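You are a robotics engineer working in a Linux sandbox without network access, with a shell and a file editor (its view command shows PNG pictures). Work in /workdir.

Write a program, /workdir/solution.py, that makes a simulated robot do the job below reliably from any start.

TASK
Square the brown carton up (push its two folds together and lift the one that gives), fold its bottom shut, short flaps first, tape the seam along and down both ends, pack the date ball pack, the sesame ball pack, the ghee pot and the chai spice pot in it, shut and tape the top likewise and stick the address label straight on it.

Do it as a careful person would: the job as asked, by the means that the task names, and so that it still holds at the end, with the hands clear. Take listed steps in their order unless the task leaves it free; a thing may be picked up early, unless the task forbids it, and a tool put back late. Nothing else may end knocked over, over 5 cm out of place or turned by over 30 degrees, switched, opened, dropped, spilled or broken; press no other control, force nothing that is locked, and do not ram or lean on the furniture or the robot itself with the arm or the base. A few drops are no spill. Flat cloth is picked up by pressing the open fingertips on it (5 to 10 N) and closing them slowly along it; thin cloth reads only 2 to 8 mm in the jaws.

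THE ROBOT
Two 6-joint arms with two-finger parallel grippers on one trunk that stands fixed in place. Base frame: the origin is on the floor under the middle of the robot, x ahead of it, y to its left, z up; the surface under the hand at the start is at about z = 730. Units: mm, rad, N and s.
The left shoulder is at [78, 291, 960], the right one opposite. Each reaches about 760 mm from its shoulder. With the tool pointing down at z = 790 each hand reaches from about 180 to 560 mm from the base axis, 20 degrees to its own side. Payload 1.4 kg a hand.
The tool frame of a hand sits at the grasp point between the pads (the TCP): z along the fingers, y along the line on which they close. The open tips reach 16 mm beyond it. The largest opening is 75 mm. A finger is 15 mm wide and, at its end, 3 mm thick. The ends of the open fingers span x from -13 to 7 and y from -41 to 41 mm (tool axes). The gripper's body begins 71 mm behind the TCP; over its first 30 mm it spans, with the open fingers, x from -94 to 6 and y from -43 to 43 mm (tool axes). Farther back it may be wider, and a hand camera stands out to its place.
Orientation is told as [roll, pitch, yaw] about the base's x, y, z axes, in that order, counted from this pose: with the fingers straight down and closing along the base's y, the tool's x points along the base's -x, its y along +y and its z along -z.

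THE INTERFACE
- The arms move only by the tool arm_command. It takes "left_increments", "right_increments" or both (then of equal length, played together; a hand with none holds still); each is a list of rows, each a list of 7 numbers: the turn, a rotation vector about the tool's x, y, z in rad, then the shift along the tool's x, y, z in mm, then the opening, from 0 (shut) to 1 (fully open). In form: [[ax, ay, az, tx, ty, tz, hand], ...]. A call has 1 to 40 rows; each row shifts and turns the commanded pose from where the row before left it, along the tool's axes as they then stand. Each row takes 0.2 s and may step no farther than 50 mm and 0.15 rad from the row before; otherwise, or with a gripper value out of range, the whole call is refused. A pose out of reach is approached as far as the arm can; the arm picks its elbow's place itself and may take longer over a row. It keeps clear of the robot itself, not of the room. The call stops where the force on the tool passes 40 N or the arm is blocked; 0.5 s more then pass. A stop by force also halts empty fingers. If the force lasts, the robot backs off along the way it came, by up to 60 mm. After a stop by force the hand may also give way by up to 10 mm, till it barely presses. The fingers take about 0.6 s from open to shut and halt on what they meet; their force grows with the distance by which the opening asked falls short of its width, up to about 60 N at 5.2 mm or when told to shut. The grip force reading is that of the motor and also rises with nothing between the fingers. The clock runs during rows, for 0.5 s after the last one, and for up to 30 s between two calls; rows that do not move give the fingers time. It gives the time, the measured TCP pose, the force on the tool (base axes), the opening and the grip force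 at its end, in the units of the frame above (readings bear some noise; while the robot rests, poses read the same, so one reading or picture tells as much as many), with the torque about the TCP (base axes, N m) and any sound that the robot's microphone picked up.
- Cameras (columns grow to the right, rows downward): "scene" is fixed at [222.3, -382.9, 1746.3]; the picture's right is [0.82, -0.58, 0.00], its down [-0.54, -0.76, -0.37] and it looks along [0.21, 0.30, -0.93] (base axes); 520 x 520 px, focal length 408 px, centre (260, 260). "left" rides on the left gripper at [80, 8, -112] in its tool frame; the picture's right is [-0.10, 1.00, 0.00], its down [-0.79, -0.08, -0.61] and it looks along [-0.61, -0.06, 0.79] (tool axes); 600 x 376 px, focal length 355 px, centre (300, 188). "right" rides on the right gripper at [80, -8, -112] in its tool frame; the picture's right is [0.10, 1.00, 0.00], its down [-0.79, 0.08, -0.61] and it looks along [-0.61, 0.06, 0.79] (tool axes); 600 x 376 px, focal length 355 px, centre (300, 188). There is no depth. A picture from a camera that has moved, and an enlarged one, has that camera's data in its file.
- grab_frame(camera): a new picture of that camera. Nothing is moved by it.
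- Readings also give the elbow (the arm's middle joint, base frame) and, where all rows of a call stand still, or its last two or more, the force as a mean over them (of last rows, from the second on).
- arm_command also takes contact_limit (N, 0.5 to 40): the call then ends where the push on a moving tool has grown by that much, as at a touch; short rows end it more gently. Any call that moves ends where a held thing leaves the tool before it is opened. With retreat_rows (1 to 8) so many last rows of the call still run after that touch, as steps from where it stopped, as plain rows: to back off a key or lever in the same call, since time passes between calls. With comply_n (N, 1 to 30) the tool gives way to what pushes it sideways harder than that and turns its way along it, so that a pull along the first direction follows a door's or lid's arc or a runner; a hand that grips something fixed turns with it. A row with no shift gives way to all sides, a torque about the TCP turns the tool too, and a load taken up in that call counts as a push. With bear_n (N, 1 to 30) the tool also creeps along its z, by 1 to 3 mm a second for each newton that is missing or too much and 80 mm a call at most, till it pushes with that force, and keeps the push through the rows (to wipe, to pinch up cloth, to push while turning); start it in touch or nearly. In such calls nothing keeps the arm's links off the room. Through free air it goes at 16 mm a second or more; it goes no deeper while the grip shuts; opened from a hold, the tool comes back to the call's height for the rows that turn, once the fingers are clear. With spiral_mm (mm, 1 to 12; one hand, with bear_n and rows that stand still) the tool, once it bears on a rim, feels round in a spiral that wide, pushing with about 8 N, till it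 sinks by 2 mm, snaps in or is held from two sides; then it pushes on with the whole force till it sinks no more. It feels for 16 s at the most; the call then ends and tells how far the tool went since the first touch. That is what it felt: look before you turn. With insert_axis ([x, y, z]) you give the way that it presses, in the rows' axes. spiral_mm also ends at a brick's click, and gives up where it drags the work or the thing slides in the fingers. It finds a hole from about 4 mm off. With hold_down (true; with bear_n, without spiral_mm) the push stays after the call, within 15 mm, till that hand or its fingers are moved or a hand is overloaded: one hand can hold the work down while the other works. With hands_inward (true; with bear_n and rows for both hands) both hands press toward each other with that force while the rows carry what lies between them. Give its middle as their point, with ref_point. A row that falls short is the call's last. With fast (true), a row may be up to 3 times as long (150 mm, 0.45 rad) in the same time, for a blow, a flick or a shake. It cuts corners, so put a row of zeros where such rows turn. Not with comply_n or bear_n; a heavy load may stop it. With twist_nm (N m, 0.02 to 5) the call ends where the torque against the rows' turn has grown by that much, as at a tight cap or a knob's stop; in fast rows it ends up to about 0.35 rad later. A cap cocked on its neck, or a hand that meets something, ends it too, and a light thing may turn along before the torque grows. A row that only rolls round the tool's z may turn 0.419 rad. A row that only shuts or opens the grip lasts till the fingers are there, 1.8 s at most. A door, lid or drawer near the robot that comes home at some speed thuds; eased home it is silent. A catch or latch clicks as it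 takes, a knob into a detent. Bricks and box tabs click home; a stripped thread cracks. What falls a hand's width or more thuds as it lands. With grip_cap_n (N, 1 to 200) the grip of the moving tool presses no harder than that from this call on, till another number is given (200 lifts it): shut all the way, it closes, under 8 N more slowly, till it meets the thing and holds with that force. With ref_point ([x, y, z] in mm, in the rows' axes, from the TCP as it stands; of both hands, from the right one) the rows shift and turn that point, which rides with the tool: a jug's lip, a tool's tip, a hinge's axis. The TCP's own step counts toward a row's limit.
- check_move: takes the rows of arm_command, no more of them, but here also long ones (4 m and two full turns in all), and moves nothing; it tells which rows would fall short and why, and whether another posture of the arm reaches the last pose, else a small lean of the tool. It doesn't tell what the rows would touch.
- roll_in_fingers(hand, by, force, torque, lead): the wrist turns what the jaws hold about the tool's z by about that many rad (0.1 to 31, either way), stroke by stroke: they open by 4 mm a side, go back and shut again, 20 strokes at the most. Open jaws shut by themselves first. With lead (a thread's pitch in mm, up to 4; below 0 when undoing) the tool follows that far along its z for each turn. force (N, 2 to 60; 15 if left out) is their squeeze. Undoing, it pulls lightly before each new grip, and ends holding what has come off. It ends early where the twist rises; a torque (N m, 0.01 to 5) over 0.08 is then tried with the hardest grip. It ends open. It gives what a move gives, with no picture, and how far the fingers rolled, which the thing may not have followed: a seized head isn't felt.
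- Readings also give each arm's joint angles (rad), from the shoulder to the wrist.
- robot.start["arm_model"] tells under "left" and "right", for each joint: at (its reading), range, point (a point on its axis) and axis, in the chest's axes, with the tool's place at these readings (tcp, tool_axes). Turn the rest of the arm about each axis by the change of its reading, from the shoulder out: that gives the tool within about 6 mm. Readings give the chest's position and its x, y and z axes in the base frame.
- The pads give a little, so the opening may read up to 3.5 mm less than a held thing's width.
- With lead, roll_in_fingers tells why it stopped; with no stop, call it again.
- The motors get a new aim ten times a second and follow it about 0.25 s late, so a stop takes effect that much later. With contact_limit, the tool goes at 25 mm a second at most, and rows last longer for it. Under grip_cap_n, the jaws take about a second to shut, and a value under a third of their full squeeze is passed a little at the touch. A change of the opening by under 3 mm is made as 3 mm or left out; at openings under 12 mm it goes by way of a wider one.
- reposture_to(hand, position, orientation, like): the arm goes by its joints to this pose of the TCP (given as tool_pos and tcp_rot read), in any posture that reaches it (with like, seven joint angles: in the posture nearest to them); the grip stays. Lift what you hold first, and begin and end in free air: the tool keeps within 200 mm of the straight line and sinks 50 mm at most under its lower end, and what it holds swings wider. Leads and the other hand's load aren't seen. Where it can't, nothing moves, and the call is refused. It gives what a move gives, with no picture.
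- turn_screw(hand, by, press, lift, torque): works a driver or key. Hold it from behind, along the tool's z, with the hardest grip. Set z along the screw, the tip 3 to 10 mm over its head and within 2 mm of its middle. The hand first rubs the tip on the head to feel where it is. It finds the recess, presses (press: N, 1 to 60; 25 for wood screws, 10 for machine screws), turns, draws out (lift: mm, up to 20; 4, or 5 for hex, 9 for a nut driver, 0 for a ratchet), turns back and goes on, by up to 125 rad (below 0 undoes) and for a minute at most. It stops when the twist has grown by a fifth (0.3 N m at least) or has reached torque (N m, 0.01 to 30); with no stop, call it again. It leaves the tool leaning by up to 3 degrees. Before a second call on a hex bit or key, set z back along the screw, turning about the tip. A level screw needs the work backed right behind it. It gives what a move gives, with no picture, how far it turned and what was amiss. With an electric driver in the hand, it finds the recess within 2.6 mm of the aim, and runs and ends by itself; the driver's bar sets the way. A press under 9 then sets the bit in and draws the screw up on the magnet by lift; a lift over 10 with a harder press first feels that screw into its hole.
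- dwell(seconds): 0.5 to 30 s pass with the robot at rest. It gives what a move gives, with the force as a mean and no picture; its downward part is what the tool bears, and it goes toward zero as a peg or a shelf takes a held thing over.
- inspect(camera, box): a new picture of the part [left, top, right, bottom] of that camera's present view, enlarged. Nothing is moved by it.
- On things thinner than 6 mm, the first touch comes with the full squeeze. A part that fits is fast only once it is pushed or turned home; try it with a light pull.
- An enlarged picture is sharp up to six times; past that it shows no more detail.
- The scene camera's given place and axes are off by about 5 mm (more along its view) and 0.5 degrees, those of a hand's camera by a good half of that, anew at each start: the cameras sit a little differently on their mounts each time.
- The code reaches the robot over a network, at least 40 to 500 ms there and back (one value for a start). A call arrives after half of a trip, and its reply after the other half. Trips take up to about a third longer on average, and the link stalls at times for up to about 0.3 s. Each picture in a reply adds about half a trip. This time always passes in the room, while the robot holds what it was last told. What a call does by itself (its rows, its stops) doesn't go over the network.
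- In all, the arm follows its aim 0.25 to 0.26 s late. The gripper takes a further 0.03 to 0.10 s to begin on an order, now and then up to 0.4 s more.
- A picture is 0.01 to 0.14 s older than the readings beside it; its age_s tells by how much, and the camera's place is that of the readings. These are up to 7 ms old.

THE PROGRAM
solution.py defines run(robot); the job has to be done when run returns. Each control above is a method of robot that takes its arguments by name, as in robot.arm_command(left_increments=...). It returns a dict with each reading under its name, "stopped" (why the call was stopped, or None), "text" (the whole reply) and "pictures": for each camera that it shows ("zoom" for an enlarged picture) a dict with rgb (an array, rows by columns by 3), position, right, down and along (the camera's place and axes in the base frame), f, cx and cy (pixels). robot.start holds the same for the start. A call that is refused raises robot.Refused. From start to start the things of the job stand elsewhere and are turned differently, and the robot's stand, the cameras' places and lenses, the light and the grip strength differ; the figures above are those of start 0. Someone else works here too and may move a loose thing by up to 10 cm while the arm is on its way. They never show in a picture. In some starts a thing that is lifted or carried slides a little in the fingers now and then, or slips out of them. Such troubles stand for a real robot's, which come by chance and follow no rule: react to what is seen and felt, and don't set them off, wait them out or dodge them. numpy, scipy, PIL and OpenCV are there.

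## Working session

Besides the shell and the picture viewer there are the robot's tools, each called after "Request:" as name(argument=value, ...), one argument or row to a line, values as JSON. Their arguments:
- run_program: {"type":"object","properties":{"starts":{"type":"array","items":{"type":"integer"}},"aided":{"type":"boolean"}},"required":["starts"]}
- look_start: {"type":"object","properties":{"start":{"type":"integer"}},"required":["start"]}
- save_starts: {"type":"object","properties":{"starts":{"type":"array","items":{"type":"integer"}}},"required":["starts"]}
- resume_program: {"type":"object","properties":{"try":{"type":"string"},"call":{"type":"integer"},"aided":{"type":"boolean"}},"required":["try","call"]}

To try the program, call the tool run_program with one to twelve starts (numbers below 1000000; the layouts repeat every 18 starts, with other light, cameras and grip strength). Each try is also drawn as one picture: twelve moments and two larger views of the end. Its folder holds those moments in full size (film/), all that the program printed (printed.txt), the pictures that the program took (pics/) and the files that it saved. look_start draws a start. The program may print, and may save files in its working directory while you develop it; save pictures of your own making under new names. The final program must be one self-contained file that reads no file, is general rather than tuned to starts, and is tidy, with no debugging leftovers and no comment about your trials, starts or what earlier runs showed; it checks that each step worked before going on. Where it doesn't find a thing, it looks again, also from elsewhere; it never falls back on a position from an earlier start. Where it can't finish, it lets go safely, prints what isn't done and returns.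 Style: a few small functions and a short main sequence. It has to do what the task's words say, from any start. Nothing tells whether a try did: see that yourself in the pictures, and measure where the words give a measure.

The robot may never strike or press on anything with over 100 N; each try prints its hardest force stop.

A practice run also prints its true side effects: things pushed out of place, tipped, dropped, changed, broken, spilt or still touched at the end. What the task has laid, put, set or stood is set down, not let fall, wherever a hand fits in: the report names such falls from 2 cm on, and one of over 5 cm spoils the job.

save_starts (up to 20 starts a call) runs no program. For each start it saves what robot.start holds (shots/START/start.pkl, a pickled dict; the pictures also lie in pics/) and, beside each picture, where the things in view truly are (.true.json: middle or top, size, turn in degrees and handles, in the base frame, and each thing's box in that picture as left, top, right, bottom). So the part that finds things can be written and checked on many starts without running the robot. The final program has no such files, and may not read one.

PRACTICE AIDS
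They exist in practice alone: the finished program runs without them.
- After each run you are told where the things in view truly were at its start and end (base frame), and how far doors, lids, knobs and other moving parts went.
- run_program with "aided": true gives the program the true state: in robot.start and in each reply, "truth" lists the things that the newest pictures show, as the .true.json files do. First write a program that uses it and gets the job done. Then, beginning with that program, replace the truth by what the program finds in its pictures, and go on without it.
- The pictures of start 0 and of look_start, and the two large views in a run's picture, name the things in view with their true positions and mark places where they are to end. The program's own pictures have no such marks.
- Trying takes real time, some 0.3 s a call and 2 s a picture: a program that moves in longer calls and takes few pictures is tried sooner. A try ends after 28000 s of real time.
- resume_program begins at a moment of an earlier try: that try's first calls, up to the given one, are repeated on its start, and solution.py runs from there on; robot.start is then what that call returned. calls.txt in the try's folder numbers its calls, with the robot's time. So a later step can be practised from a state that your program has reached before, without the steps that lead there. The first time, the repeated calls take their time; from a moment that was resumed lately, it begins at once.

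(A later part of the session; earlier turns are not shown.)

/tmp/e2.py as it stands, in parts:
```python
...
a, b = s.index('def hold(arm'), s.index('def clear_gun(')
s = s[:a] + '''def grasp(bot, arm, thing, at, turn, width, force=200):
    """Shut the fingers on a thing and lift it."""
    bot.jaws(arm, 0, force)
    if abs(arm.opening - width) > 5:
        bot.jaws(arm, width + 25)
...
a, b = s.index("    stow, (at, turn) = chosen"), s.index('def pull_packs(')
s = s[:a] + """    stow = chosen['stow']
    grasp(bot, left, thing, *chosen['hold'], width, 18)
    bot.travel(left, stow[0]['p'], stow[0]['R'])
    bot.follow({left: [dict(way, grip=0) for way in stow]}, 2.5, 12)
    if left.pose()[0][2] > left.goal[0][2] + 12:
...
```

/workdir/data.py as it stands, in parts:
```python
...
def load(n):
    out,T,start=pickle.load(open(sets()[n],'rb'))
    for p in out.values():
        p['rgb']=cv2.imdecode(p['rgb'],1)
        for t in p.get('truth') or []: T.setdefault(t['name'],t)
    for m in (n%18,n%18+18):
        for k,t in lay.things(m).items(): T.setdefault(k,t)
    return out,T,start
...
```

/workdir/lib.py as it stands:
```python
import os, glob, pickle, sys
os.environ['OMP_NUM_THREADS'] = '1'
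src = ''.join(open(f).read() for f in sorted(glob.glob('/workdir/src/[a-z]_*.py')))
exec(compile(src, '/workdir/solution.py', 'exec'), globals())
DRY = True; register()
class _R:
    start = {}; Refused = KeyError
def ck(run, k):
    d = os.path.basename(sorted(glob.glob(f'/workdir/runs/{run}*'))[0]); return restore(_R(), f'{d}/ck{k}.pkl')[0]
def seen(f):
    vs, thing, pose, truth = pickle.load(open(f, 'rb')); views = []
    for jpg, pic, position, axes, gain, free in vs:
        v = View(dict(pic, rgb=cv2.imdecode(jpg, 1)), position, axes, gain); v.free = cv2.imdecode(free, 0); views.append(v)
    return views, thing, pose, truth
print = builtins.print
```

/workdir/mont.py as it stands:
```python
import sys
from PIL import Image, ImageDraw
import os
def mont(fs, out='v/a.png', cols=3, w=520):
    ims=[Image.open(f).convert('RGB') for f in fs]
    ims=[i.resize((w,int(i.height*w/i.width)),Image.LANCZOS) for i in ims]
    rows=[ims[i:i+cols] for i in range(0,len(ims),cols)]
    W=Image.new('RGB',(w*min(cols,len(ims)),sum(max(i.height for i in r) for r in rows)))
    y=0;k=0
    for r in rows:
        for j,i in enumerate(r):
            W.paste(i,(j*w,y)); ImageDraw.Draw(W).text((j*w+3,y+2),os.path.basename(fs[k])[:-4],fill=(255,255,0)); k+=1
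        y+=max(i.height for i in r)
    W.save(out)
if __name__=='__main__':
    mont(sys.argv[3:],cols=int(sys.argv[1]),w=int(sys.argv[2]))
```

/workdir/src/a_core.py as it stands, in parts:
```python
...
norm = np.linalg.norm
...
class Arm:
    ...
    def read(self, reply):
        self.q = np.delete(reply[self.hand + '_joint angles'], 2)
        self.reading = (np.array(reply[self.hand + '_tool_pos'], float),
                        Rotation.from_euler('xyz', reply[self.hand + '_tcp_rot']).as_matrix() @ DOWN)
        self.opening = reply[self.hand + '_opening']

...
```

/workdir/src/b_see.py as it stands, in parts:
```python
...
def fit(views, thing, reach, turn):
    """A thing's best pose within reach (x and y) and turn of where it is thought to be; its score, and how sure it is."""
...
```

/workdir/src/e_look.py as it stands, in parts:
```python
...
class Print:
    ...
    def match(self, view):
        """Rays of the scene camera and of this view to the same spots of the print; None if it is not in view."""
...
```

```bash
cd /workdir; cut -c1-230 runs/100_start198/log.txt | sed -n '15,90p'
```

```text
  see 80 tape g sure 0.2 [ 440 -619  759   33] moved [ 20 -69   0  33] NOT FOUND
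  see 84 tape g sure 2.8 [ 429 -597  759   -2] moved [  9 -47   0  -2]
  see 85 board sure 2.5 [460 205 736 -75] moved [-57 -15   0 -75] true-seen [ 1 -4  0] 0
  see 86 ghee p sure 4.3 [372 227 763   0] moved [-145    7    0    0] true-seen [ 1 -3  0] 15
  see 87 chai s sure 3.4 [395 141 761   0] moved [-122  -79    0    0] true-seen [ 1 -4  0] 15
#0 find the things @0 t226 cpu 41 m 0.14 s 999 g 29 
  T 88 s0 []
#1 make room beside the carton @88 t226 cpu 0 m 9.00 s 999 g 999 
  T 89 s1 []
  see 96 carton sure 1.1 [ 501 -192  740   -2] moved [98 -6  0 -1]
  T 96  [('', ([407.0, -113.0, 732.0], -91.0)), ('left', 2.0)]
  see 103 carton sure 1.1 [ 585 -192  740   -1] moved [84  0  0  1]
  T 103  [('left', 2.0)]
  see 110 carton sure 1.5 [ 506 -315  740    5] moved [ -80 -122    0    5]
  T 110  [('left', 2.0)]
  see 117 carton sure 1.2 [ 489 -336  740   -3] moved [-16 -21   0  -7]
  T 117  [('left', 2.0)]
  FAILED #2 @117 the carton does not stay in its place ['square:1194', 'push_open:1163', 'approach:939']
    117  l [ 488.4 -123.6  821.3] e [-1.3  0.  -2.7] [0.2 0.2 0.1] F [0.4 0.  0.4] o 6.1
    117  r [ 522.2 -511.9  831.1] e [ 0.4 -0.7  1.5] [-0.1 -0.1 -0.2] F [ 0.2  0.3 -0.6] o 40.1
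  T 118 f117 [('left', 2.0)]
Trouble while trying to square the carton up: the carton does not stay in its place
  see 125 carton sure 1.5 [ 406 -334  740   -2] moved [-83   2   0   1] best 0 2 of [269, 197, 194, 165, 151, 145, 142, 115, 108, 93, 115, 116, 116, 125, 125, 135, 141]
  T 125  [('left', 2.0)]
  see 132 carton sure 1.1 [ 510 -407  740    1] moved [104 -73   0   3]
  T 132  [('left', 2.0)]
  see 139 carton sure 1.2 [ 502 -334  740    0] moved [-8 72  0 -2]
  T 139  [('', ([407.0, -113.0, 732.0], -91.0)), ('left', 2.0)]
  see 146 carton sure 1.2 [ 508 -328  740    3] moved [6 6 0 3]
  T 146  [('left', 2.0)]
  !! 154 stopped in row 22 (left hand): the arm was blocked (hand on something outside); the commanded pose is now the measured one
  !! 167 stopped in row 35 (left hand): the arm was blocked (hand on something outside); the commanded pose is now the measured one
  FAILED #2 @167 the fold slips from the fingers ['square:1194', 'push_open:1174', 'go:1171', 'lead_fold:1157']
    167  l [ 507.9 -141.9  752.2] e [0. 0. 0.] [0. 0. 0.] F [0.  0.1 0.1] o 6.1
    167  r [ 502.3 -424.9  768.3] e [0. 0. 0.] [0. 0. 0.] F [ 0.  -0.   0.1] o 39.7
  T 168 f167 [('left', 2.0)]
Trouble while trying to square the carton up: the fold slips from the fingers
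  see 175 carton sure 1.2 [ 506 -412  740   -2] moved [ -2 -83   0  -5] best 0 2 of [221, 178, 168, 168, 149, 150, 133, 102, 105, 96, 120, 87, 88, 103, 104, 98, 101]
  T 175  [('left', 2.0)]
  see 182 carton sure 1.2 [ 482 -338  740   -2] moved [-24  74   0   0]
  T 182  [('', ([412.0, -115.0, 732.0], -92.0)), ('left', 2.0)]
  see 189 carton sure 1.2 [ 505 -336  740    1] moved [23  2  0  3]
  T 189  [('left', 2.0)]
  see 196 carton sure 1.3 [ 504 -333  740    1] moved [0 3 0 0]
  T 196  [('left', 2.0)]
  !! 203 stopped in row 22 (left hand): the arm was blocked (hand on something outside); the commanded pose is now the measured one
  !! 216 stopped in row 36 (left hand): the arm was blocked (hand on something outside); the commanded pose is now the measured one
  FAILED #2 @216 the fold slips from the fingers ['square:1194', 'push_open:1174', 'go:1171', 'lead_fold:1157']
    216  l [ 508.6 -147.6  752.5] e [0. 0. 0.] [0. 0. 0.] F [-0.   0.1  0.1] o 6.1
    216  r [ 490.2 -429.9  769.6] e [0. 0. 0.] [0. 0. 0.] F [ 0.   0.1 -0.1] o 40.5
  T 217 f216 [('left', 2.0)]
#2 square the carton up @89 t500 cpu 89 m -0.18r[ 518 -525  830] s -9r[ 508 -530  748] g 40 <<<
```

```bash
cd /workdir && grep -A45 '^#11' runs/100_start203/log.txt | cut -c1-230; echo; grep -E '^#|!!|FAILED|board' runs/100_start214/log.txt | cut -c1-200; echo; grep -E '!!|FAILED|<<<' runs/100_start21[0-3]/log.txt runs/100_start20[28]/log.txt | cut -c10-200
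```

```text
#11 turn the carton over @517 t1109 cpu 23 m 0.13 s 6 g 27 
  T 546 s11 c[449 -96 782] d[5 5 0] r[0 0 1] w87.4 up[0 ? ? 1] dn[? ? ? ?]
  see 547 carton sure 2.4 [457 -96 782 136] moved [0 0 0 0]
  T 547  c[449 -96 782] d[5 5 0] r[0 0 1] w87.4 up[0 ? ? 1] dn[? ? ? ?]
  see 552 date b sure 1.6 [ 675  157  761 -118] moved [-2 -3  0 -3] true-seen [-8  1  0] 3
  FAILED #12 @557 a hand is held up ['pack:1736', 'follow:795']
    557  l [713.6 187.2 808.6] e [19.1 -5.7 37.1] [-0.8 -6.   0.3] F [  2.3   0.5 -11.2] o 61.2
    557  r [ -32.7 -527.5  973.1] e [-0.9 -0.4  3.1] [-0.3 -0.2 -0.2] F [-0.1  0.1 -2.4] o 0.0
  T 558 f557 c[449 -97 782] d[5 6 0] r[0 0 0] w87.4 up[0 -0 ? 1] dn[90 90 ? 90]
Trouble while trying to pack the date ball pack: a hand is held up
  see 563 carton sure 2.4 [457 -96 782 136] moved [0 0 0 0]
  T 563  c[449 -96 782] d[5 5 0] r[0 0 1] w87.4 up[0 ? ? 1] dn[? ? ? ?]
  see 568 date b sure 1.9 [ 679  161  761 -116] moved [4 4 0 2] true-seen [-12  -3   0] 1
  !! 572 stopped in row 3 (left hand): the arm was blocked (hand on something outside); the commanded pose is now the measured one
  FAILED #12 @573 a hand is held up ['pack:1736', 'follow:795']
    573  l [713.2 193.5 810.6] e [16.3 -4.2 39. ] [-1.  -5.6  0.2] F [ 1.1  0.6 -5. ] o 61.6
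    573  r [ -32.9 -525.7  971.2] e [-1.1  1.5  1.2] [ 0.2 -0.3 -0.2] F [ 0.   0.  -0.2] o 0.0
  T 574 f573 c[449 -97 782] d[5 6 0] r[0 0 1] w87.4 up[0 -0 ? 1] dn[90 90 ? 90]
Trouble while trying to pack the date ball pack: a hand is held up
  see 579 carton sure 2.4 [457 -96 782 136] moved [0 0 0 0]
  T 579  c[449 -96 782] d[5 5 0] r[0 0 1] w87.4 up[0 ? ? 1] dn[? ? ? ?]
  see 584 date b sure 1.4 [ 678  159  761 -117] moved [ 0 -2  0 -1] true-seen [-12  -1   0] 2
  FAILED #12 @589 a hand is held up ['pack:1736', 'follow:795']
    589  l [714.9 192.8 809.2] e [17.6 -3.  37.7] [-0.6 -6.   0.4] F [ 1.8  0.6 -9.4] o 61.6
    589  r [ -32.  -526.8  967.2] e [-0.2  0.4 -2.8] [ 0.6 -0.2  0. ] F [-0.1 -0.2  2. ] o 0.0
  T 590 f589 c[449 -97 782] d[5 6 0] r[0 0 1] w87.4 up[0 -0 ? 1] dn[90 90 ? 90]
#12 pack the date ball pack @546 t1179 cpu 13 m 0.10 s 1 g 42 

  see 79 board sure 3.5 [444  68 736  23] moved [ 22 -54   0  23] true-seen [ -2 -12   0] -1
#0 find the things @0 t210 cpu 33 m 0.15 s 999 g 19 
#1 make room beside the carton @82 t262 cpu 6 m 0.27 s 999 g 51 
#2 square the carton up @110 t367 cpu 24 m 0.13 s 25 g 40 
#3 lay the tape gun ready @164 t425 cpu 6 m 0.26 s 999 g 37 
#4 find room for the carton @195 t425 cpu 1 m 9.00 s 999 g 999 
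#5 lay the carton ready @195 t477 cpu 15 m 0.13 s 11 g 26 
#6 crease the left short flap @217 t557 cpu 10 m 0.13 s 1 g 24 
#7 crease the right short flap @249 t624 cpu 12 m 0.13 s -0l[ 399 -205  888] g 21 
#8 stand the carton bottom up @286 t687 cpu 20 m 0.09 s -9r[ 552 -302  909] g 26 <<<
#9 fold the bottom shut @314 t917 cpu 29 m 0.06r[ 367 -253  967] s -6r[ 419 -194  914] g 20 
#10 tape the bottom @445 t1199 cpu 31 m 0.06 s 5 g 22  rips 17 snaps 1
#11 turn the carton over @592 t1320 cpu 54 m -0.18r[ 614 -304  815] s -27r[ 585 -281  816] g 17 <<<
#12 pack the date ball pack @636 t1434 cpu 20 m 0.13 s -4l[ 333 -179  770] g 16 
#13 pack the sesame ball pack @699 t1495 cpu 7 m 0.24 s -2l[ 380 -145  799] g 20 
#14 draw the packs clear of the flaps @743 t1530 cpu 0 m 0.63 s -6l[ 376 -195  758] g 33 <<<
#15 pack the ghee pot @774 t1590 cpu 7 m 0.21 s 2 g 21 
#16 pack the chai spice pot @814 t1647 cpu 6 m 0.15 s 2 g 30 
#17 fold the top shut @857 t1947 cpu 43 m 0.07 s -2r[ 418 -192  840] g 17 
#18 tape the top @1012 t2134 cpu 9 m -0.00r[ 384 -131  786] s 6 g 22 <<< rips 17 snaps 1
#19 put the tape gun back @1122 t2174 cpu 6 m 0.14 s 999 g 50 
#20 stick the label on @1152 t2334 cpu 16 m 0.13 s 8 g 22 
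#21 get the label straight @1231 t2334 cpu 2 m 9.00 s 999 g 999 

start210/log.txt:#2 square the carton up @80 t300 cpu 25 m 0.03r[ 494 -240  947] s 30 g 66 <<<
start210/log.txt:#14 draw the packs clear of the flaps @640 t1298 cpu 0 m 0.13 s -6l[ 528 -165  758] g 46 <<<
start211/log.txt:  FAILED #2 @128 the fold slips from the fingers ['square:1194', 'push_open:1174', 'go:1171', 'lead_fold:1157']
start211/log.txt:#14 draw the packs clear of the flaps @673 t1494 cpu 0 m 0.11 s -6l[ 522 -175  758] g 35 <<<
start211/log.txt:  !! 1070 stopped in row 1 (left hand): the force on the tool passed its limit at 40 N (the readings are from after the stop); the commanded pose is now the mea
start213/log.txt:  !! 33 left hand out of reach, approached as far as the arm can: row 18 (row 18: the arm would meet the robot's body; short by 6.0 mm and 0.087 rad)
start213/log.txt:  !! 34 left hand out of reach, approached as far as the arm can: row 1 (row 1: the arm would meet the robot's body; short by 6.0 mm and 0.105 rad)
start213/log.txt:  !! 35 left hand out of reach, approached as far as the arm can: row 1 (row 1: the arm would meet the robot's body; short by 6.0 mm and 0.105 rad)
start213/log.txt:  FAILED #0 @35 the left arm is held up ['survey:1078', 'calibrate:1057', 'travel:809']
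start213/log.txt:#14 draw the packs clear of the flaps @663 t1347 cpu 0 m 0.11 s -6l[ 526 -174  758] g 36 <<<
start202/log.txt:#14 draw the packs clear of the flaps @623 t1298 cpu 0 m 0.15 s -6l[ 519 -179  758] g 32 <<<
start208/log.txt:#11 turn the carton over @513 t1183 cpu 24 m 0.05r[ 572 -196  855] s -7r[ 520 -195  813] g 23 <<<
start208/log.txt:#14 draw the packs clear of the flaps @609 t1334 cpu 0 m 0.12 s -6l[ 525 -170  758] g 35 <<<
```

```bash
cd /workdir && head -16 runs/100_start198/log.txt | cut -c1-200; python3 mont.py 2 800 runs/100_start198/fit96.jpg runs/100_start198/fit110.jpg runs/100_start203/fit552.jpg runs/100_start203/f557.png; grep -A3 '  cal' runs/100_start203/log.txt runs/100_start214/log.txt; grep 'see [0-9]* [dsgclt]' runs/100_start203/log.txt | head -20
```

```text
  see 3 leafle sure 3.5 [ 632 -341  730    5] moved [ 132 -211    0    5]
  see 4 label sure 3.3 [686 -15 805  18] moved [186 115   0  18] true-seen [8 0 0] -0
  see 5 date b sure 3.0 [547 222 761 -75] moved [ 47 352   0 -75] true-seen [11  4  0] -0
  see 6 sesame sure 2.8 [467 205 761 -76] moved [-33 335   0 -76] true-seen [9 0 0] 1
  cal [26, 13] rms 0.43
      [ 0.6  0.1 -0.2 -2.6  2.   1.9] [-12.4   2.7   1.8] [-0.1 -0.8]
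      [-0.5  0.4  0.1  1.2 -1.4 -0.6] [ 5.7  0.3 -0.2] [ 0.1 -0.9]
  see 73 leafle sure 3.4 [ 639 -335  730    4] moved [ 7  6  0 -1]
  see 74 label sure 3.0 [695 -13 805  18] moved [9 2 0 0] true-seen [-1 -2  0] -0
  see 75 date b sure 1.8 [558 230 761 -76] moved [10  8  0 -1] true-seen [ 0 -4  0] 1
  see 76 sesame sure 3.4 [476 209 761 -75] moved [8 4 0 1] true-seen [ 0 -4  0] 0
  see 77 carton sure 2.9 [ 402 -186  740   -1] moved [-18  44   0  -1]
  T 77  []
  see 78 tape g sure 0.2 [ 440 -619  759   33] moved [ 20 -69   0  33] NOT FOUND
  see 80 tape g sure 0.2 [ 440 -619  759   33] moved [ 20 -69   0  33] NOT FOUND
  see 84 tape g sure 2.8 [ 429 -597  759   -2] moved [  9 -47   0  -2]
runs/100_start203/log.txt:  cal [23, 16] rms 0.37
runs/100_start203/log.txt-      [-0.6  0.3  0.2 -4.1 -1.5  3.3] [-8.1  4.1  2.7] [ 0.3 -1.2]
runs/100_start203/log.txt-      [ 0.4  0.1 -0.1  0.8  1.8 -1.1] [10.3  1.4 -0.1] [ 0.4 -0.9]
runs/100_start203/log.txt-  see 69 leafle sure 3.5 [ 668 -338  730    1] moved [13 -8  0 -1]
--
runs/100_start214/log.txt:  cal [33, 19] rms 0.58
runs/100_start214/log.txt-      [-0.3 -0.2  1.3  1.7 -0.3  0.1] [11.3  9.4  2.9] [ 0.6 -1.1]
runs/100_start214/log.txt-      [ 0.5 -0.4 -0.3 -4.5  0.2 -5.5] [-16.1  11.4   3.6] [-0.2  0.1]
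runs/100_start214/log.txt-  see 73 leafle sure 3.4 [ 634 -420  730    2] moved [20 -2  0  0]
  see 3 leafle sure 3.6 [ 655 -330  730    2] moved [ 155 -200    0    2]
  see 4 label sure 2.9 [742 -18 805   4] moved [242 112   0   4] true-seen [ 2 -4  0] -2
  see 5 date b sure 2.1 [ 665  159  761 -117] moved [ 165  289    0 -117] true-seen [ 2 -1  0] 2
  see 6 sesame sure 2.4 [591 197 761  65] moved [ 91 327   0  65] true-seen [-1 -3  0] 0
  see 69 leafle sure 3.5 [ 668 -338  730    1] moved [13 -8  0 -1]
  see 70 label sure 2.8 [754 -22 805   2] moved [13 -4  0 -2] true-seen [-10   0   0] -0
  see 71 date b sure 1.5 [ 677  160  761 -116] moved [12  1  0  1] true-seen [-10  -2   0] 0
  see 72 sesame sure 2.6 [600 196 761  65] moved [9 0 0 0] true-seen [-10  -2   0] 0
  see 73 carton sure 3.2 [ 472 -241  740   -6] moved [ 52 -11   0  -6]
  see 74 tape g sure 2.9 [ 488 -568  759    0] moved [ 68 -18   0   0]
  see 76 ghee p sure 4.4 [533 279 763   0] moved [-105  100    0    0] true-seen [-10  -4   0] -25
  see 77 chai s sure 3.7 [494 196 761   0] moved [-144   18    0    0] true-seen [-9 -2  0] -25
  see 86 carton sure 2.2 [ 474 -241  740   -5] moved [2 0 0 1]
  see 133 carton sure 2.2 [ 470 -258  740   -7] moved [ -4 -16   0  -1] best 14 86 of [164, 155, 148, 135, 122, 122, 128, 142, 165, 187, 185, 180, 189, 251, 278, 249, 231]
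  see 139 tape g sure 2.1 [ 488 -568  759    1] moved [ 0 -1  0  1]
  see 158 tape g sure 2.0 [ 415 -481  759   25] moved [1 0 0 0]
  see 166 carton sure 2.1 [ 478 -189  809   82] moved [ 1 -1  0 -2]
  see 181 carton sure 2.3 [ 424 -120  809  109] moved [ 14 -20   0   0] best 0 88 of [207, 170, 172, 148, 120]
  see 190 carton sure 1.8 [ 420 -118  809  109] moved [-4  1  0  0]
  see 224 carton sure 1.8 [ 425 -121  809  109] moved [ 4 -2  0  0]
```

View /workdir/v/a.png

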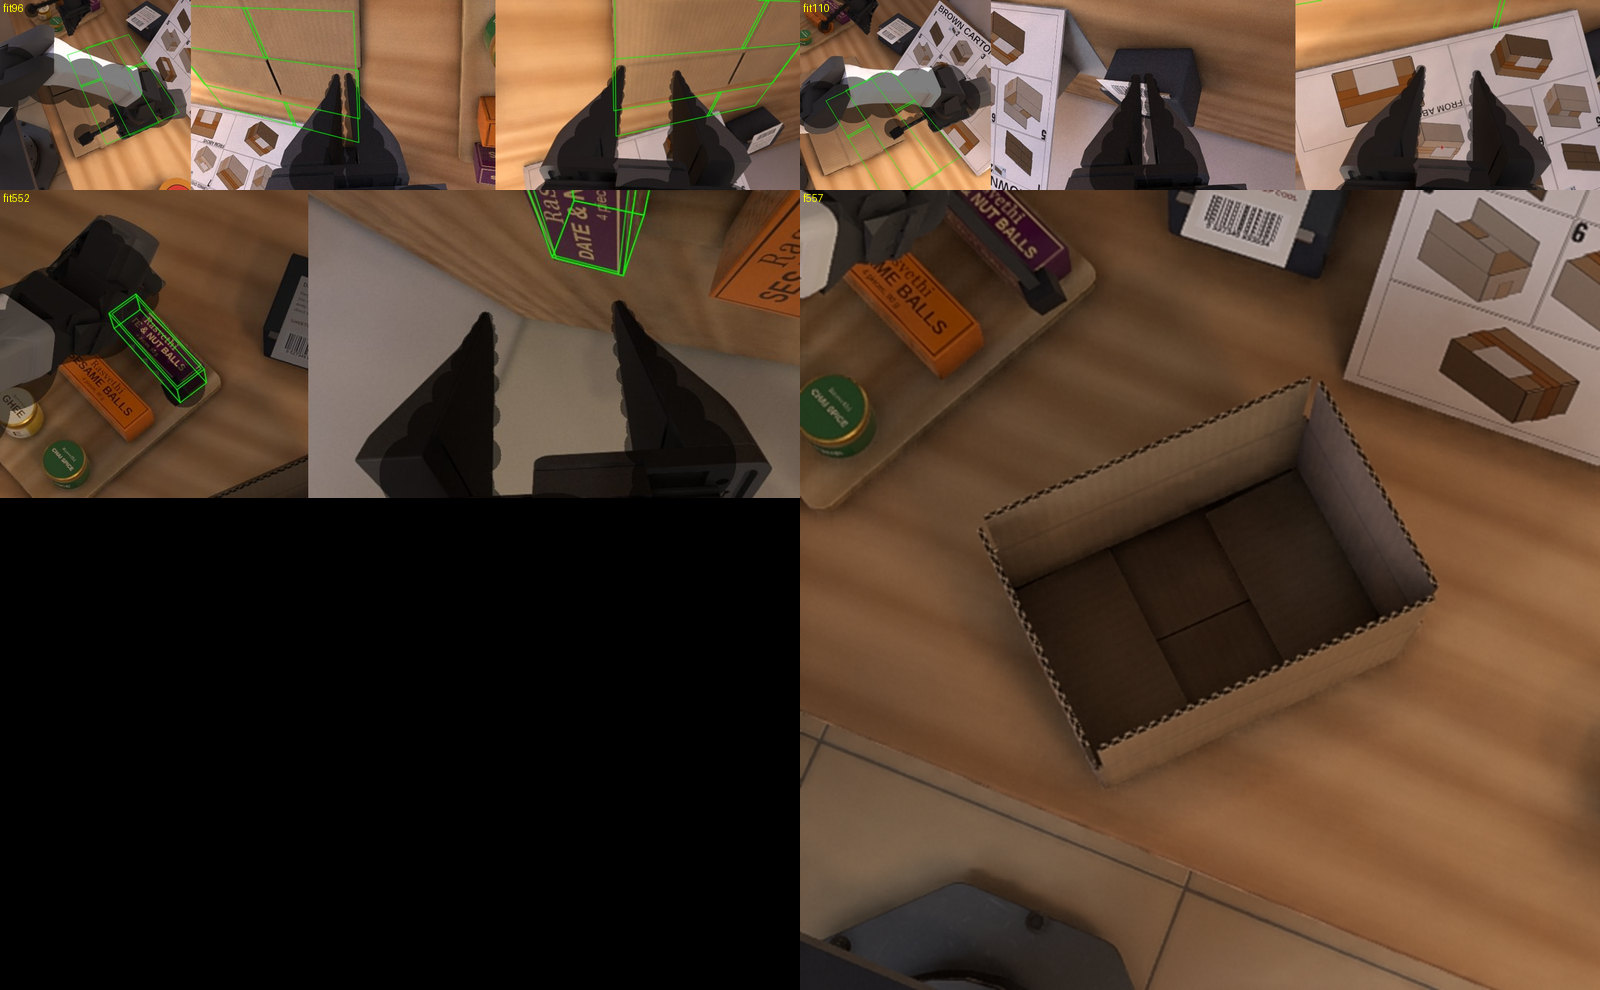

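```bash
cd /workdir && cat > m3.py <<'E'
from lib import *
import re
F=fit.__wrapped__
for d in sorted(glob.glob('runs/099_start*')+glob.glob('runs/100_start*')):
    L=open(d+'/log.txt').read().split('\n'); first=None
    for l in L:
        m=re.match(r'  see (\d+) carton',l)
        if l.startswith('#2'): break
        if m and 'best' not in l:
            views,thing,pose,truth=seen(f'{d}/see{m.group(1)}.pkl')
            if first is None: first=pose; continue
            thing.pose=first
            a=F(views,thing,14,6); b=F(views,thing,110,40)
            print(d[-3:], m.group(1), len(views), 'local', np.round(a[0]-first), round(float(a[1])), round(float(a[2]),1), 'global', np.round(b[0]-first), round(float(b[1])), round(float(b[2]),1))
            break
E
python3 m3.py; python3 mont.py 1 1500 runs/100_start198/fit96.jpg runs/100_start198/fit77.jpg
```

```text
181 116 3 local [-1. -2.  0. -1.] 207 1.8 global [-1. -2.  0. -1.] 207 1.8
182 88 3 local [-1.  1.  0.  1.] 308 2.3 global [-1.  1.  0.  1.] 308 2.3
186 110 3 local [0. 0. 0. 0.] 353 2.4 global [0. 0. 0. 0.] 353 2.4
187 87 3 local [-0.  0.  0. -0.] 358 2.4 global [-0.  0.  0. -0.] 358 2.4
188 87 3 local [0. 0. 0. 0.] 327 2.2 global [0. 0. 0. 0.] 327 2.2
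190 86 3 local [-1.  0.  0.  0.] 361 2.4 global [-1.  0.  0.  0.] 361 2.4
191 115 3 local [-0.  1.  0. -0.] 250 2.3 global [-0.  1.  0. -0.] 250 2.3
194 115 3 local [0. 0. 0. 0.] 263 2.2 global [0. 0. 0. 0.] 263 2.2
196 114 3 local [1. 0. 0. 0.] 264 2.0 global [1. 0. 0. 0.] 264 2.0
197 87 3 local [ 4. -4.  0.  1.] 168 1.7 global [ 4. -4.  0.  1.] 168 1.7
198 96 3 local [-0.  0.  0.  0.] 154 1.6 global [98. -6.  0. -1.] 163 1.0
202 112 3 local [2. 1. 0. 1.] 329 2.2 global [2. 1. 0. 1.] 329 2.2
203 86 3 local [2. 0. 0. 1.] 325 2.2 global [2. 0. 0. 1.] 325 2.2
208 87 3 local [4. 0. 0. 0.] 353 2.4 global [4. 0. 0. 0.] 353 2.4
210 87 3 local [4. 0. 0. 1.] 301 2.0 global [4. 0. 0. 1.] 301 2.0
211 111 3 local [-1.  1.  0.  1.] 198 1.9 global [-1.  1.  0.  1.] 198 1.9
213 151 3 local [4. 0. 0. 0.] 312 2.2 global [4. 0. 0. 0.] 312 2.2
214 117 3 local [ 2. -1.  0.  0.] 307 2.3 global [ 2. -1.  0.  0.] 307 2.3
```

View /workdir/v/a.png

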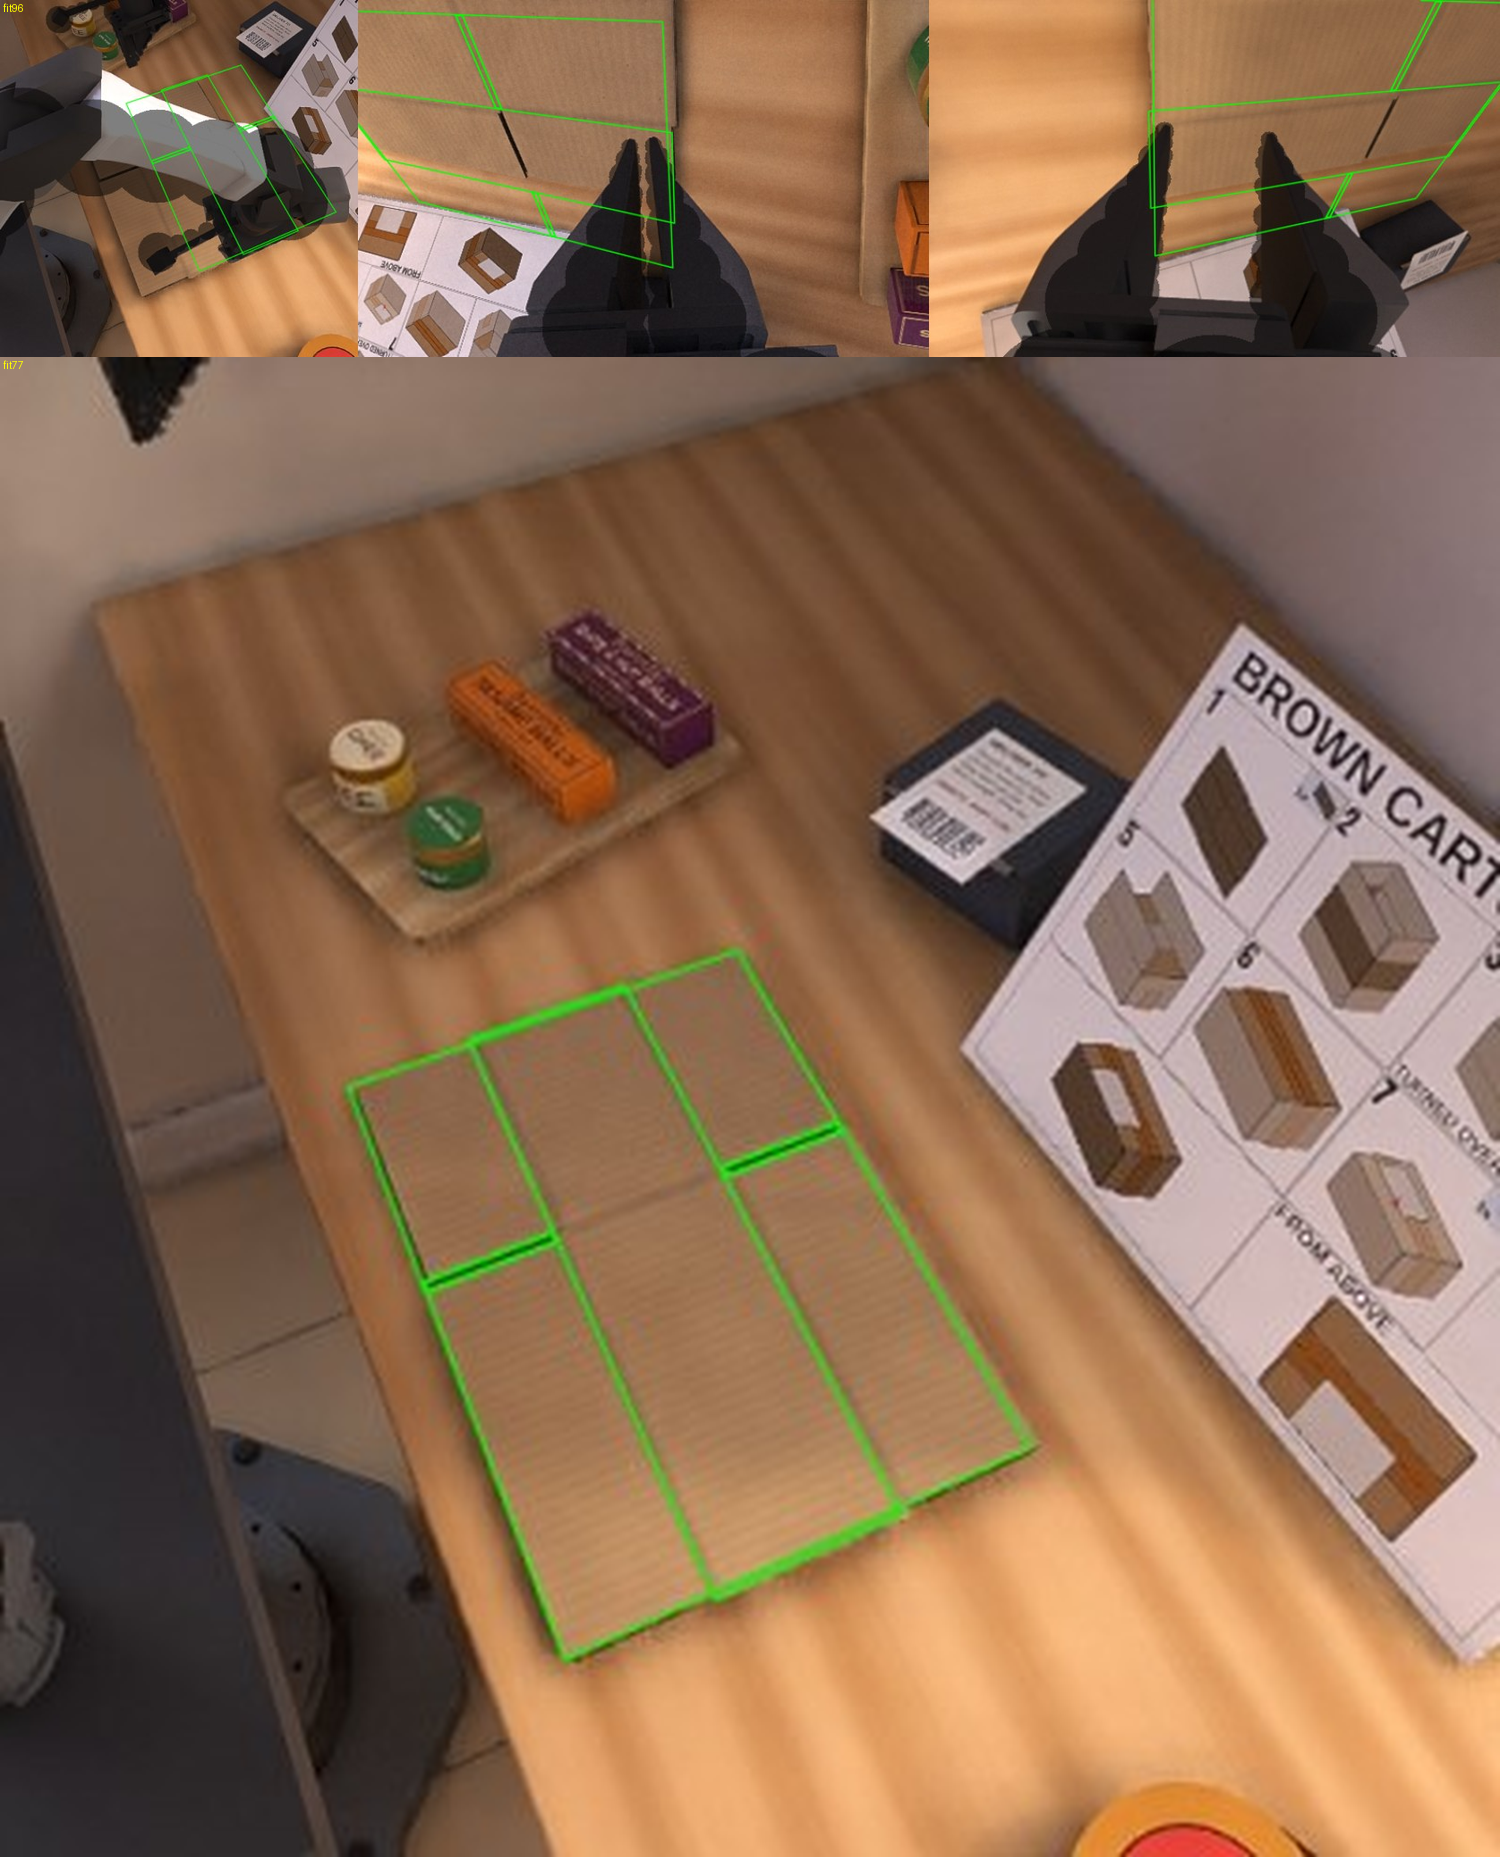

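```bash
cd /workdir && python3 - <<'E'
from lib import *
d='runs/100_start214'
fs=sorted(glob.glob(d+'/see*.pkl'), key=lambda f:int(f.split('see')[1][:-4])); last=None
for f in fs:
    _,thing,pose,truth=pickle.load(open(f,'rb'))
    b=[(t['centre'],t['yaw']) for t in truth if t['name']=='order board']
    if b and b!=last: print(f.split('/')[-1], thing.name, np.round(pose), b); last=b
b=ck('100_start214',13); print(b.station,b.bay)
E
sed -n '/^#10/,/^#13/p' runs/100_start214/log.txt | cut -c1-170; python3 mont.py 4 390 runs/100_start214/s{8,10,11,12,13,16,17,18}.png
```

```text
see3.pkl leaflet [ 614. -418.  730.    2.] [([443.0, 57.0, 736.0], 22.0)]
see657.pkl carton [ 320. -110.  782.  126.] [([380.0, 146.0, 736.0], -8.0)]
[ 470. -220.  128.] [ 320. -110.  126.]
#10 tape the bottom @445 t1199 cpu 31 m 0.06 s 5 g 22  rips 17 snaps 1
  see 599 carton sure 1.5 [ 492 -220  856  140] moved [21  2  0 11]
  T 599  c[ 492 -231  856] d[-6  8  0] r[ 0  0 -1] w87.6 up[0 1 ? 1] dn[90 100 ? 90]
  see 606 carton sure 1.4 [ 495 -219  856  140] moved [2 2 0 0]
  T 606  c[ 490 -230  857] d[-3 11  1] r[ 0  0 -2] w87.6 up[0 1 1 1] dn[90 100 ? ?]
  see 613 carton sure 1.4 [ 486 -214  856  139] moved [-8  6  0 -1]
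  T 613  c[ 482 -223  856] d[-3 10  0] r[ 0  0 -1] w87.6 up[0 1 ? ?] dn[90 100 ? 90]
  see 635 carton sure 2.5 [ 466 -214  782  125] moved [-4  6  0 -3] best 0 92.5 of [326, 214, 105, 176]
#11 turn the carton over @592 t1320 cpu 54 m -0.18r[ 614 -304  815] s -27r[ 585 -281  816] g 17 <<<
  see 637 carton sure 2.5 [ 467 -215  782  125] moved [0 0 0 0]
  see 644 carton sure 1.9 [ 466 -214  782  125] moved [-1  1  0  0]
  T 644  c[ 463 -225  783] d[-8  8  1] r[0 0 0] w87.6 up[0 1 ? ?] dn[90 97 90 90]
  see 657 carton sure 2.6 [ 320 -110  782  126] moved [ 3 -3  0  0]
  T 657  c[ 319 -118  782] d[-6  5  0] r[0 0 1] w87.6 up[0 ? ? 1] dn[90 ? ? ?]
  see 662 date b sure 2.8 [394 258 761  -5] moved [-12  96   0 -29] true-seen [ -1 -16   0] -3
  see 667 date b sure 2.3 [395 256 761  -8] moved [ 0 -2  0 -3] true-seen [ -2 -14   0] -0
#12 pack the date ball pack @636 t1434 cpu 20 m 0.13 s -4l[ 333 -179  770] g 16 
  T 699 s12 c[ 315 -123  782] d[-7 12  0] r[0 0 0] w87.6 up[0 -1 0 1] dn[? 90 90 90]
       date  [-19  32 -26] y0 t0
  see 701 carton sure 2.4 [ 318 -113  782  126] moved [-2 -3  0 -1]
  T 701  c[ 315 -121  782] d[-5  7  0] r[0 0 0] w87.6 up[0 ? ? 1] dn[? ? ? ?]
       date  [-20  33 -26] y0 t0
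  see 706 sesame sure 2.9 [382 170 761  -7] moved [-56  88   0 -30] true-seen [ -1 -12   0] -1
  see 711 sesame sure 2.6 [382 171 761  -6] moved [0 0 0 1] true-seen [ -1 -13   0] -2
#13 pack the sesame ball pack @699 t1495 cpu 7 m 0.24 s -2l[ 380 -145  799] g 20 
```

View /workdir/v/a.png

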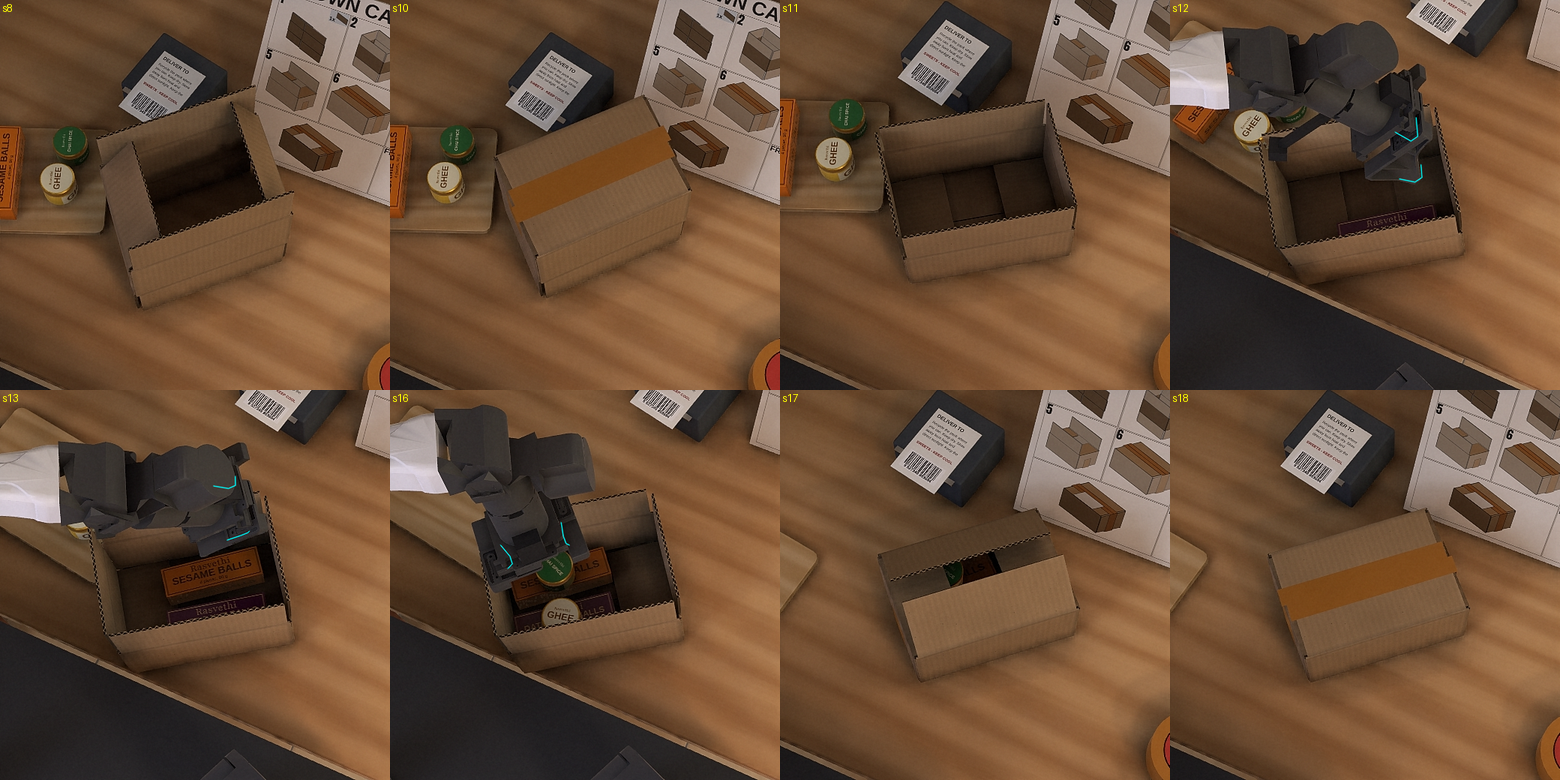

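```bash
cd /workdir && grep -A4 'FAILED #0' runs/100_start213/log.txt | cut -c1-200; sed -n '/^#19/,$p' runs/100_start211/log.txt | cut -c1-200; sed -n '/^#1 /,/^#2/p' runs/100_start211/log.txt | cut -c1-200; cat runs/100_start*/blk.txt | awk '$4==1' | head; python3 - <<'E'
import numpy as np, glob
R=[(f[10:18],l.split()) for f in glob.glob('/workdir/runs/100_*/blk.txt') for l in open(f)]
A=np.array([[float(x) for x in r[2:]] for _,r in R]); ok=A[:,1]==0
n=np.linalg.norm(A[:,2:8],axis=1); p=np.linalg.norm(A[:,8:],axis=1); m=abs(A[:,2:8]).max(1)
for name,v in (('norm',n),('max',m),('cart',p)):
    print(name, np.percentile(v[ok],[50,90,99,100]).round(2))
for i in np.argsort(-n*ok)[:14]: print(R[i][1])
E
```

```text
  FAILED #0 @35 the left arm is held up ['survey:1078', 'calibrate:1057', 'travel:809']
    35  l [259.4 257.9 879.9] e [0. 0. 0.] [0. 0. 0.] F [ 0.1 -0.1 -0.3] o 0.0
    35  r [ -32.4 -526.1  970. ] e [-0.7  1.1 -0. ] [ 0.5 -0.2  0.1] F [ 0.  -0.3 -0. ] o 75.1
Trouble while trying to find the things: the left arm is held up
  see 41 leafle sure 3.5 [ 711 -279  730    0] moved [ 211 -149    0    0]
#19 put the tape gun back @1032 t2135 cpu 6 m 0.22 s 999 g 48 
  T 1059 s19 c[ 449 -110  782] d[-9  6  0] r[0 0 1] w87.6 up[? 94 90 ?] dn[? ? 90 ?]
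       date  [ 30  26 -26] y-1 t0
       sesam [ 29 -37 -26] y2 t0
       ghee  [15 33 14] y39 t0
       chai  [ 36 -32  12] y-21 t0
  see 1061 carton sure 2.3 [ 444 -102  782  134] moved [-2 -3  0  0]
  see 1066 label sure 3.0 [645 -21 805  -7] moved [0 0 0 0] true-seen [  3 -11   0] -0
  !! 1070 stopped in row 1 (left hand): the force on the tool passed its limit at 40 N (the readings are from after the stop); the commanded pose is now the mea
  see 1124 carton sure 2.1 [ 444 -102  782  134] moved [-1  0  0  0]
  see 1125 label  sure 3.5 [463 -75 836 135] moved [-3  4  0  1]
  label turn 0.8
#20 stick the label on @1059 t2282 cpu 16 m 0.20 s 8 g 22 
  see 1127 carton sure 2.1 [ 444 -102  782  134] moved [0 0 0 0]
  see 1128 label  sure 3.5 [463 -75 836 135] moved [-3  4  0  1]
  label turn 0.8
#21 get the label straight @1126 t2282 cpu 2 m 9.00 s 999 g 999 
END 22 @ 1129
#1 make room beside the carton @79 t267 cpu 6 m 0.23 s 999 g 45 
  T 104 s1 [('', ([442.0, -160.0, 732.0], -64.0))]
  see 111 carton sure 1.9 [ 470 -218  740   27] moved [-1  1  0  1]
  T 111  [('', ([442.0, -160.0, 732.0], -64.0)), ('left', 2.0)]
  FAILED #2 @128 the fold slips from the fingers ['square:1194', 'push_open:1174', 'go:1171', 'lead_fold:1157']
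    128  l [378.8 -45.5 736.5] e [-5.   1.2  0. ] [ 0.1  1.5 -0.1] F [  4.4  -9.7 -17.8] o 6.2
    128  r [ 492.2 -309.   746.3] e [-56.2  67.4  -8.1] [11.3 13.4  0.9] F [0.1 0.3 0.2] o 39.5
  T 129 f128 [('', ([439.0, -151.0, 735.0], -65.0)), ('left', 2.0)]
Trouble while trying to square the carton up: the fold slips from the fingers
  see 136 carton sure 2.1 [ 468 -207  740   25] moved [-2 12  0 -1] best 0 2 of [473, 335, 312, 288, 248, 187, 164, 146, 118, 108, 104, 120, 119, 92, 97, 96, 94]
  T 136  [('', ([439.0, -151.0, 732.0], -65.0)), ('left', 2.0)]
  see 143 carton sure 1.8 [ 466 -206  740   25] moved [-2  0  0 -1]
  T 143  [('', ([439.0, -151.0, 732.0], -65.0)), ('left', 2.0)]
  see 186 carton sure 2.0 [ 475 -226  740   23] moved [  9 -20   0  -2] best 14 86 of [178, 141, 133, 156, 142, 130, 126, 144, 133, 131, 163, 186, 198, 237, 275, 233, 198]
  T 186  [('', ([448.0, -164.0, 732.0], -68.0)), ('left', 86.8)]
#2 square the carton up @104 t460 cpu 49 m 0.08 s 25 g 37 
154 l 1 1 0.001 0.155 0.091 0.254 0.012 -0.035 -97.0 93.0 -122.0
154 r 1 1 -0.001 -0.021 0.02 -0.008 -0.002 -0.001 -0.0 -1.0 5.0
167 l 1 1 0.05 0.114 0.041 0.122 -0.14 0.014 -88.0 12.0 -85.0
167 r 1 1 0.004 -0.003 0.006 -0.001 -0.011 0.001 1.0 4.0 1.0
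203 l 1 1 -0.007 0.163 0.044 0.247 0.049 -0.027 -77.0 89.0 -117.0
203 r 1 1 -0.004 -0.014 0.01 -0.006 0.006 -0.001 -0.0 -3.0 3.0
216 l 1 1 0.047 0.12 0.032 0.121 -0.124 0.014 -84.0 14.0 -87.0
216 r 1 1 0.004 -0.003 -0.0 -0.001 -0.006 0.003 2.0 2.0 2.0
572 l 1 1 -0.009 0.074 0.072 0.142 -0.065 -0.003 -61.0 11.0 -91.0
572 r 0 1 0.008 -0.002 0.006 -0.009 0.005 0.005 1.0 -1.0 -1.0
norm [0.18 0.21 1.17 2.14]
max [0.14 0.18 0.94 2.01]
cart [ 79.91 107.5  276.03 338.75]
['33', 'l', '1', '0', '-0.156', '0.004', '-0.232', '0.568', '-0.324', '2.014', '-17.0', '-66.0', '85.0']
['34', 'l', '1', '0', '-0.156', '0.004', '-0.232', '0.568', '-0.324', '2.014', '-17.0', '-66.0', '85.0']
['35', 'l', '1', '0', '-0.156', '0.004', '-0.232', '0.568', '-0.324', '2.014', '-17.0', '-66.0', '84.0']
['518', 'r', '1', '0', '-0.301', '0.614', '0.068', '0.186', '-0.315', '1.876', '-13.0', '-33.0', '-250.0']
['68', 'r', '1', '0', '0.564', '-0.37', '0.116', '0.461', '0.485', '-1.005', '-78.0', '-3.0', '68.0']
['350', 'r', '1', '0', '1.106', '-0.145', '0.206', '-0.216', '0.085', '-0.64', '33.0', '278.0', '-0.0']
['580', 'r', '1', '0', '-0.453', '0.28', '-0.089', '0.153', '-0.217', '1.143', '-77.0', '-123.0', '-65.0']
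['834', 'r', '1', '0', '1.004', '-0.115', '0.277', '-0.301', '-0.006', '-0.664', '21.0', '267.0', '-27.0']
['397', 'r', '1', '0', '1.01', '-0.146', '0.204', '-0.207', '0.003', '-0.673', '29.0', '273.0', '-5.0']
['350', 'r', '1', '0', '1.013', '-0.114', '0.16', '-0.185', '-0.004', '-0.637', '19.0', '269.0', '-2.0']
['366', 'r', '1', '0', '0.979', '-0.16', '0.189', '-0.164', '-0.012', '-0.667', '21.0', '260.0', '-1.0']
['404', 'r', '1', '0', '0.968', '-0.137', '0.154', '-0.154', '-0.042', '-0.64', '17.0', '265.0', '4.0']
['359', 'r', '1', '0', '0.986', '-0.129', '0.15', '-0.159', '-0.026', '-0.613', '21.0', '262.0', '2.0']
['778', 'r', '1', '0', '0.933', '-0.084', '0.228', '-0.27', '-0.077', '-0.631', '12.0', '267.0', '-25.0']
```

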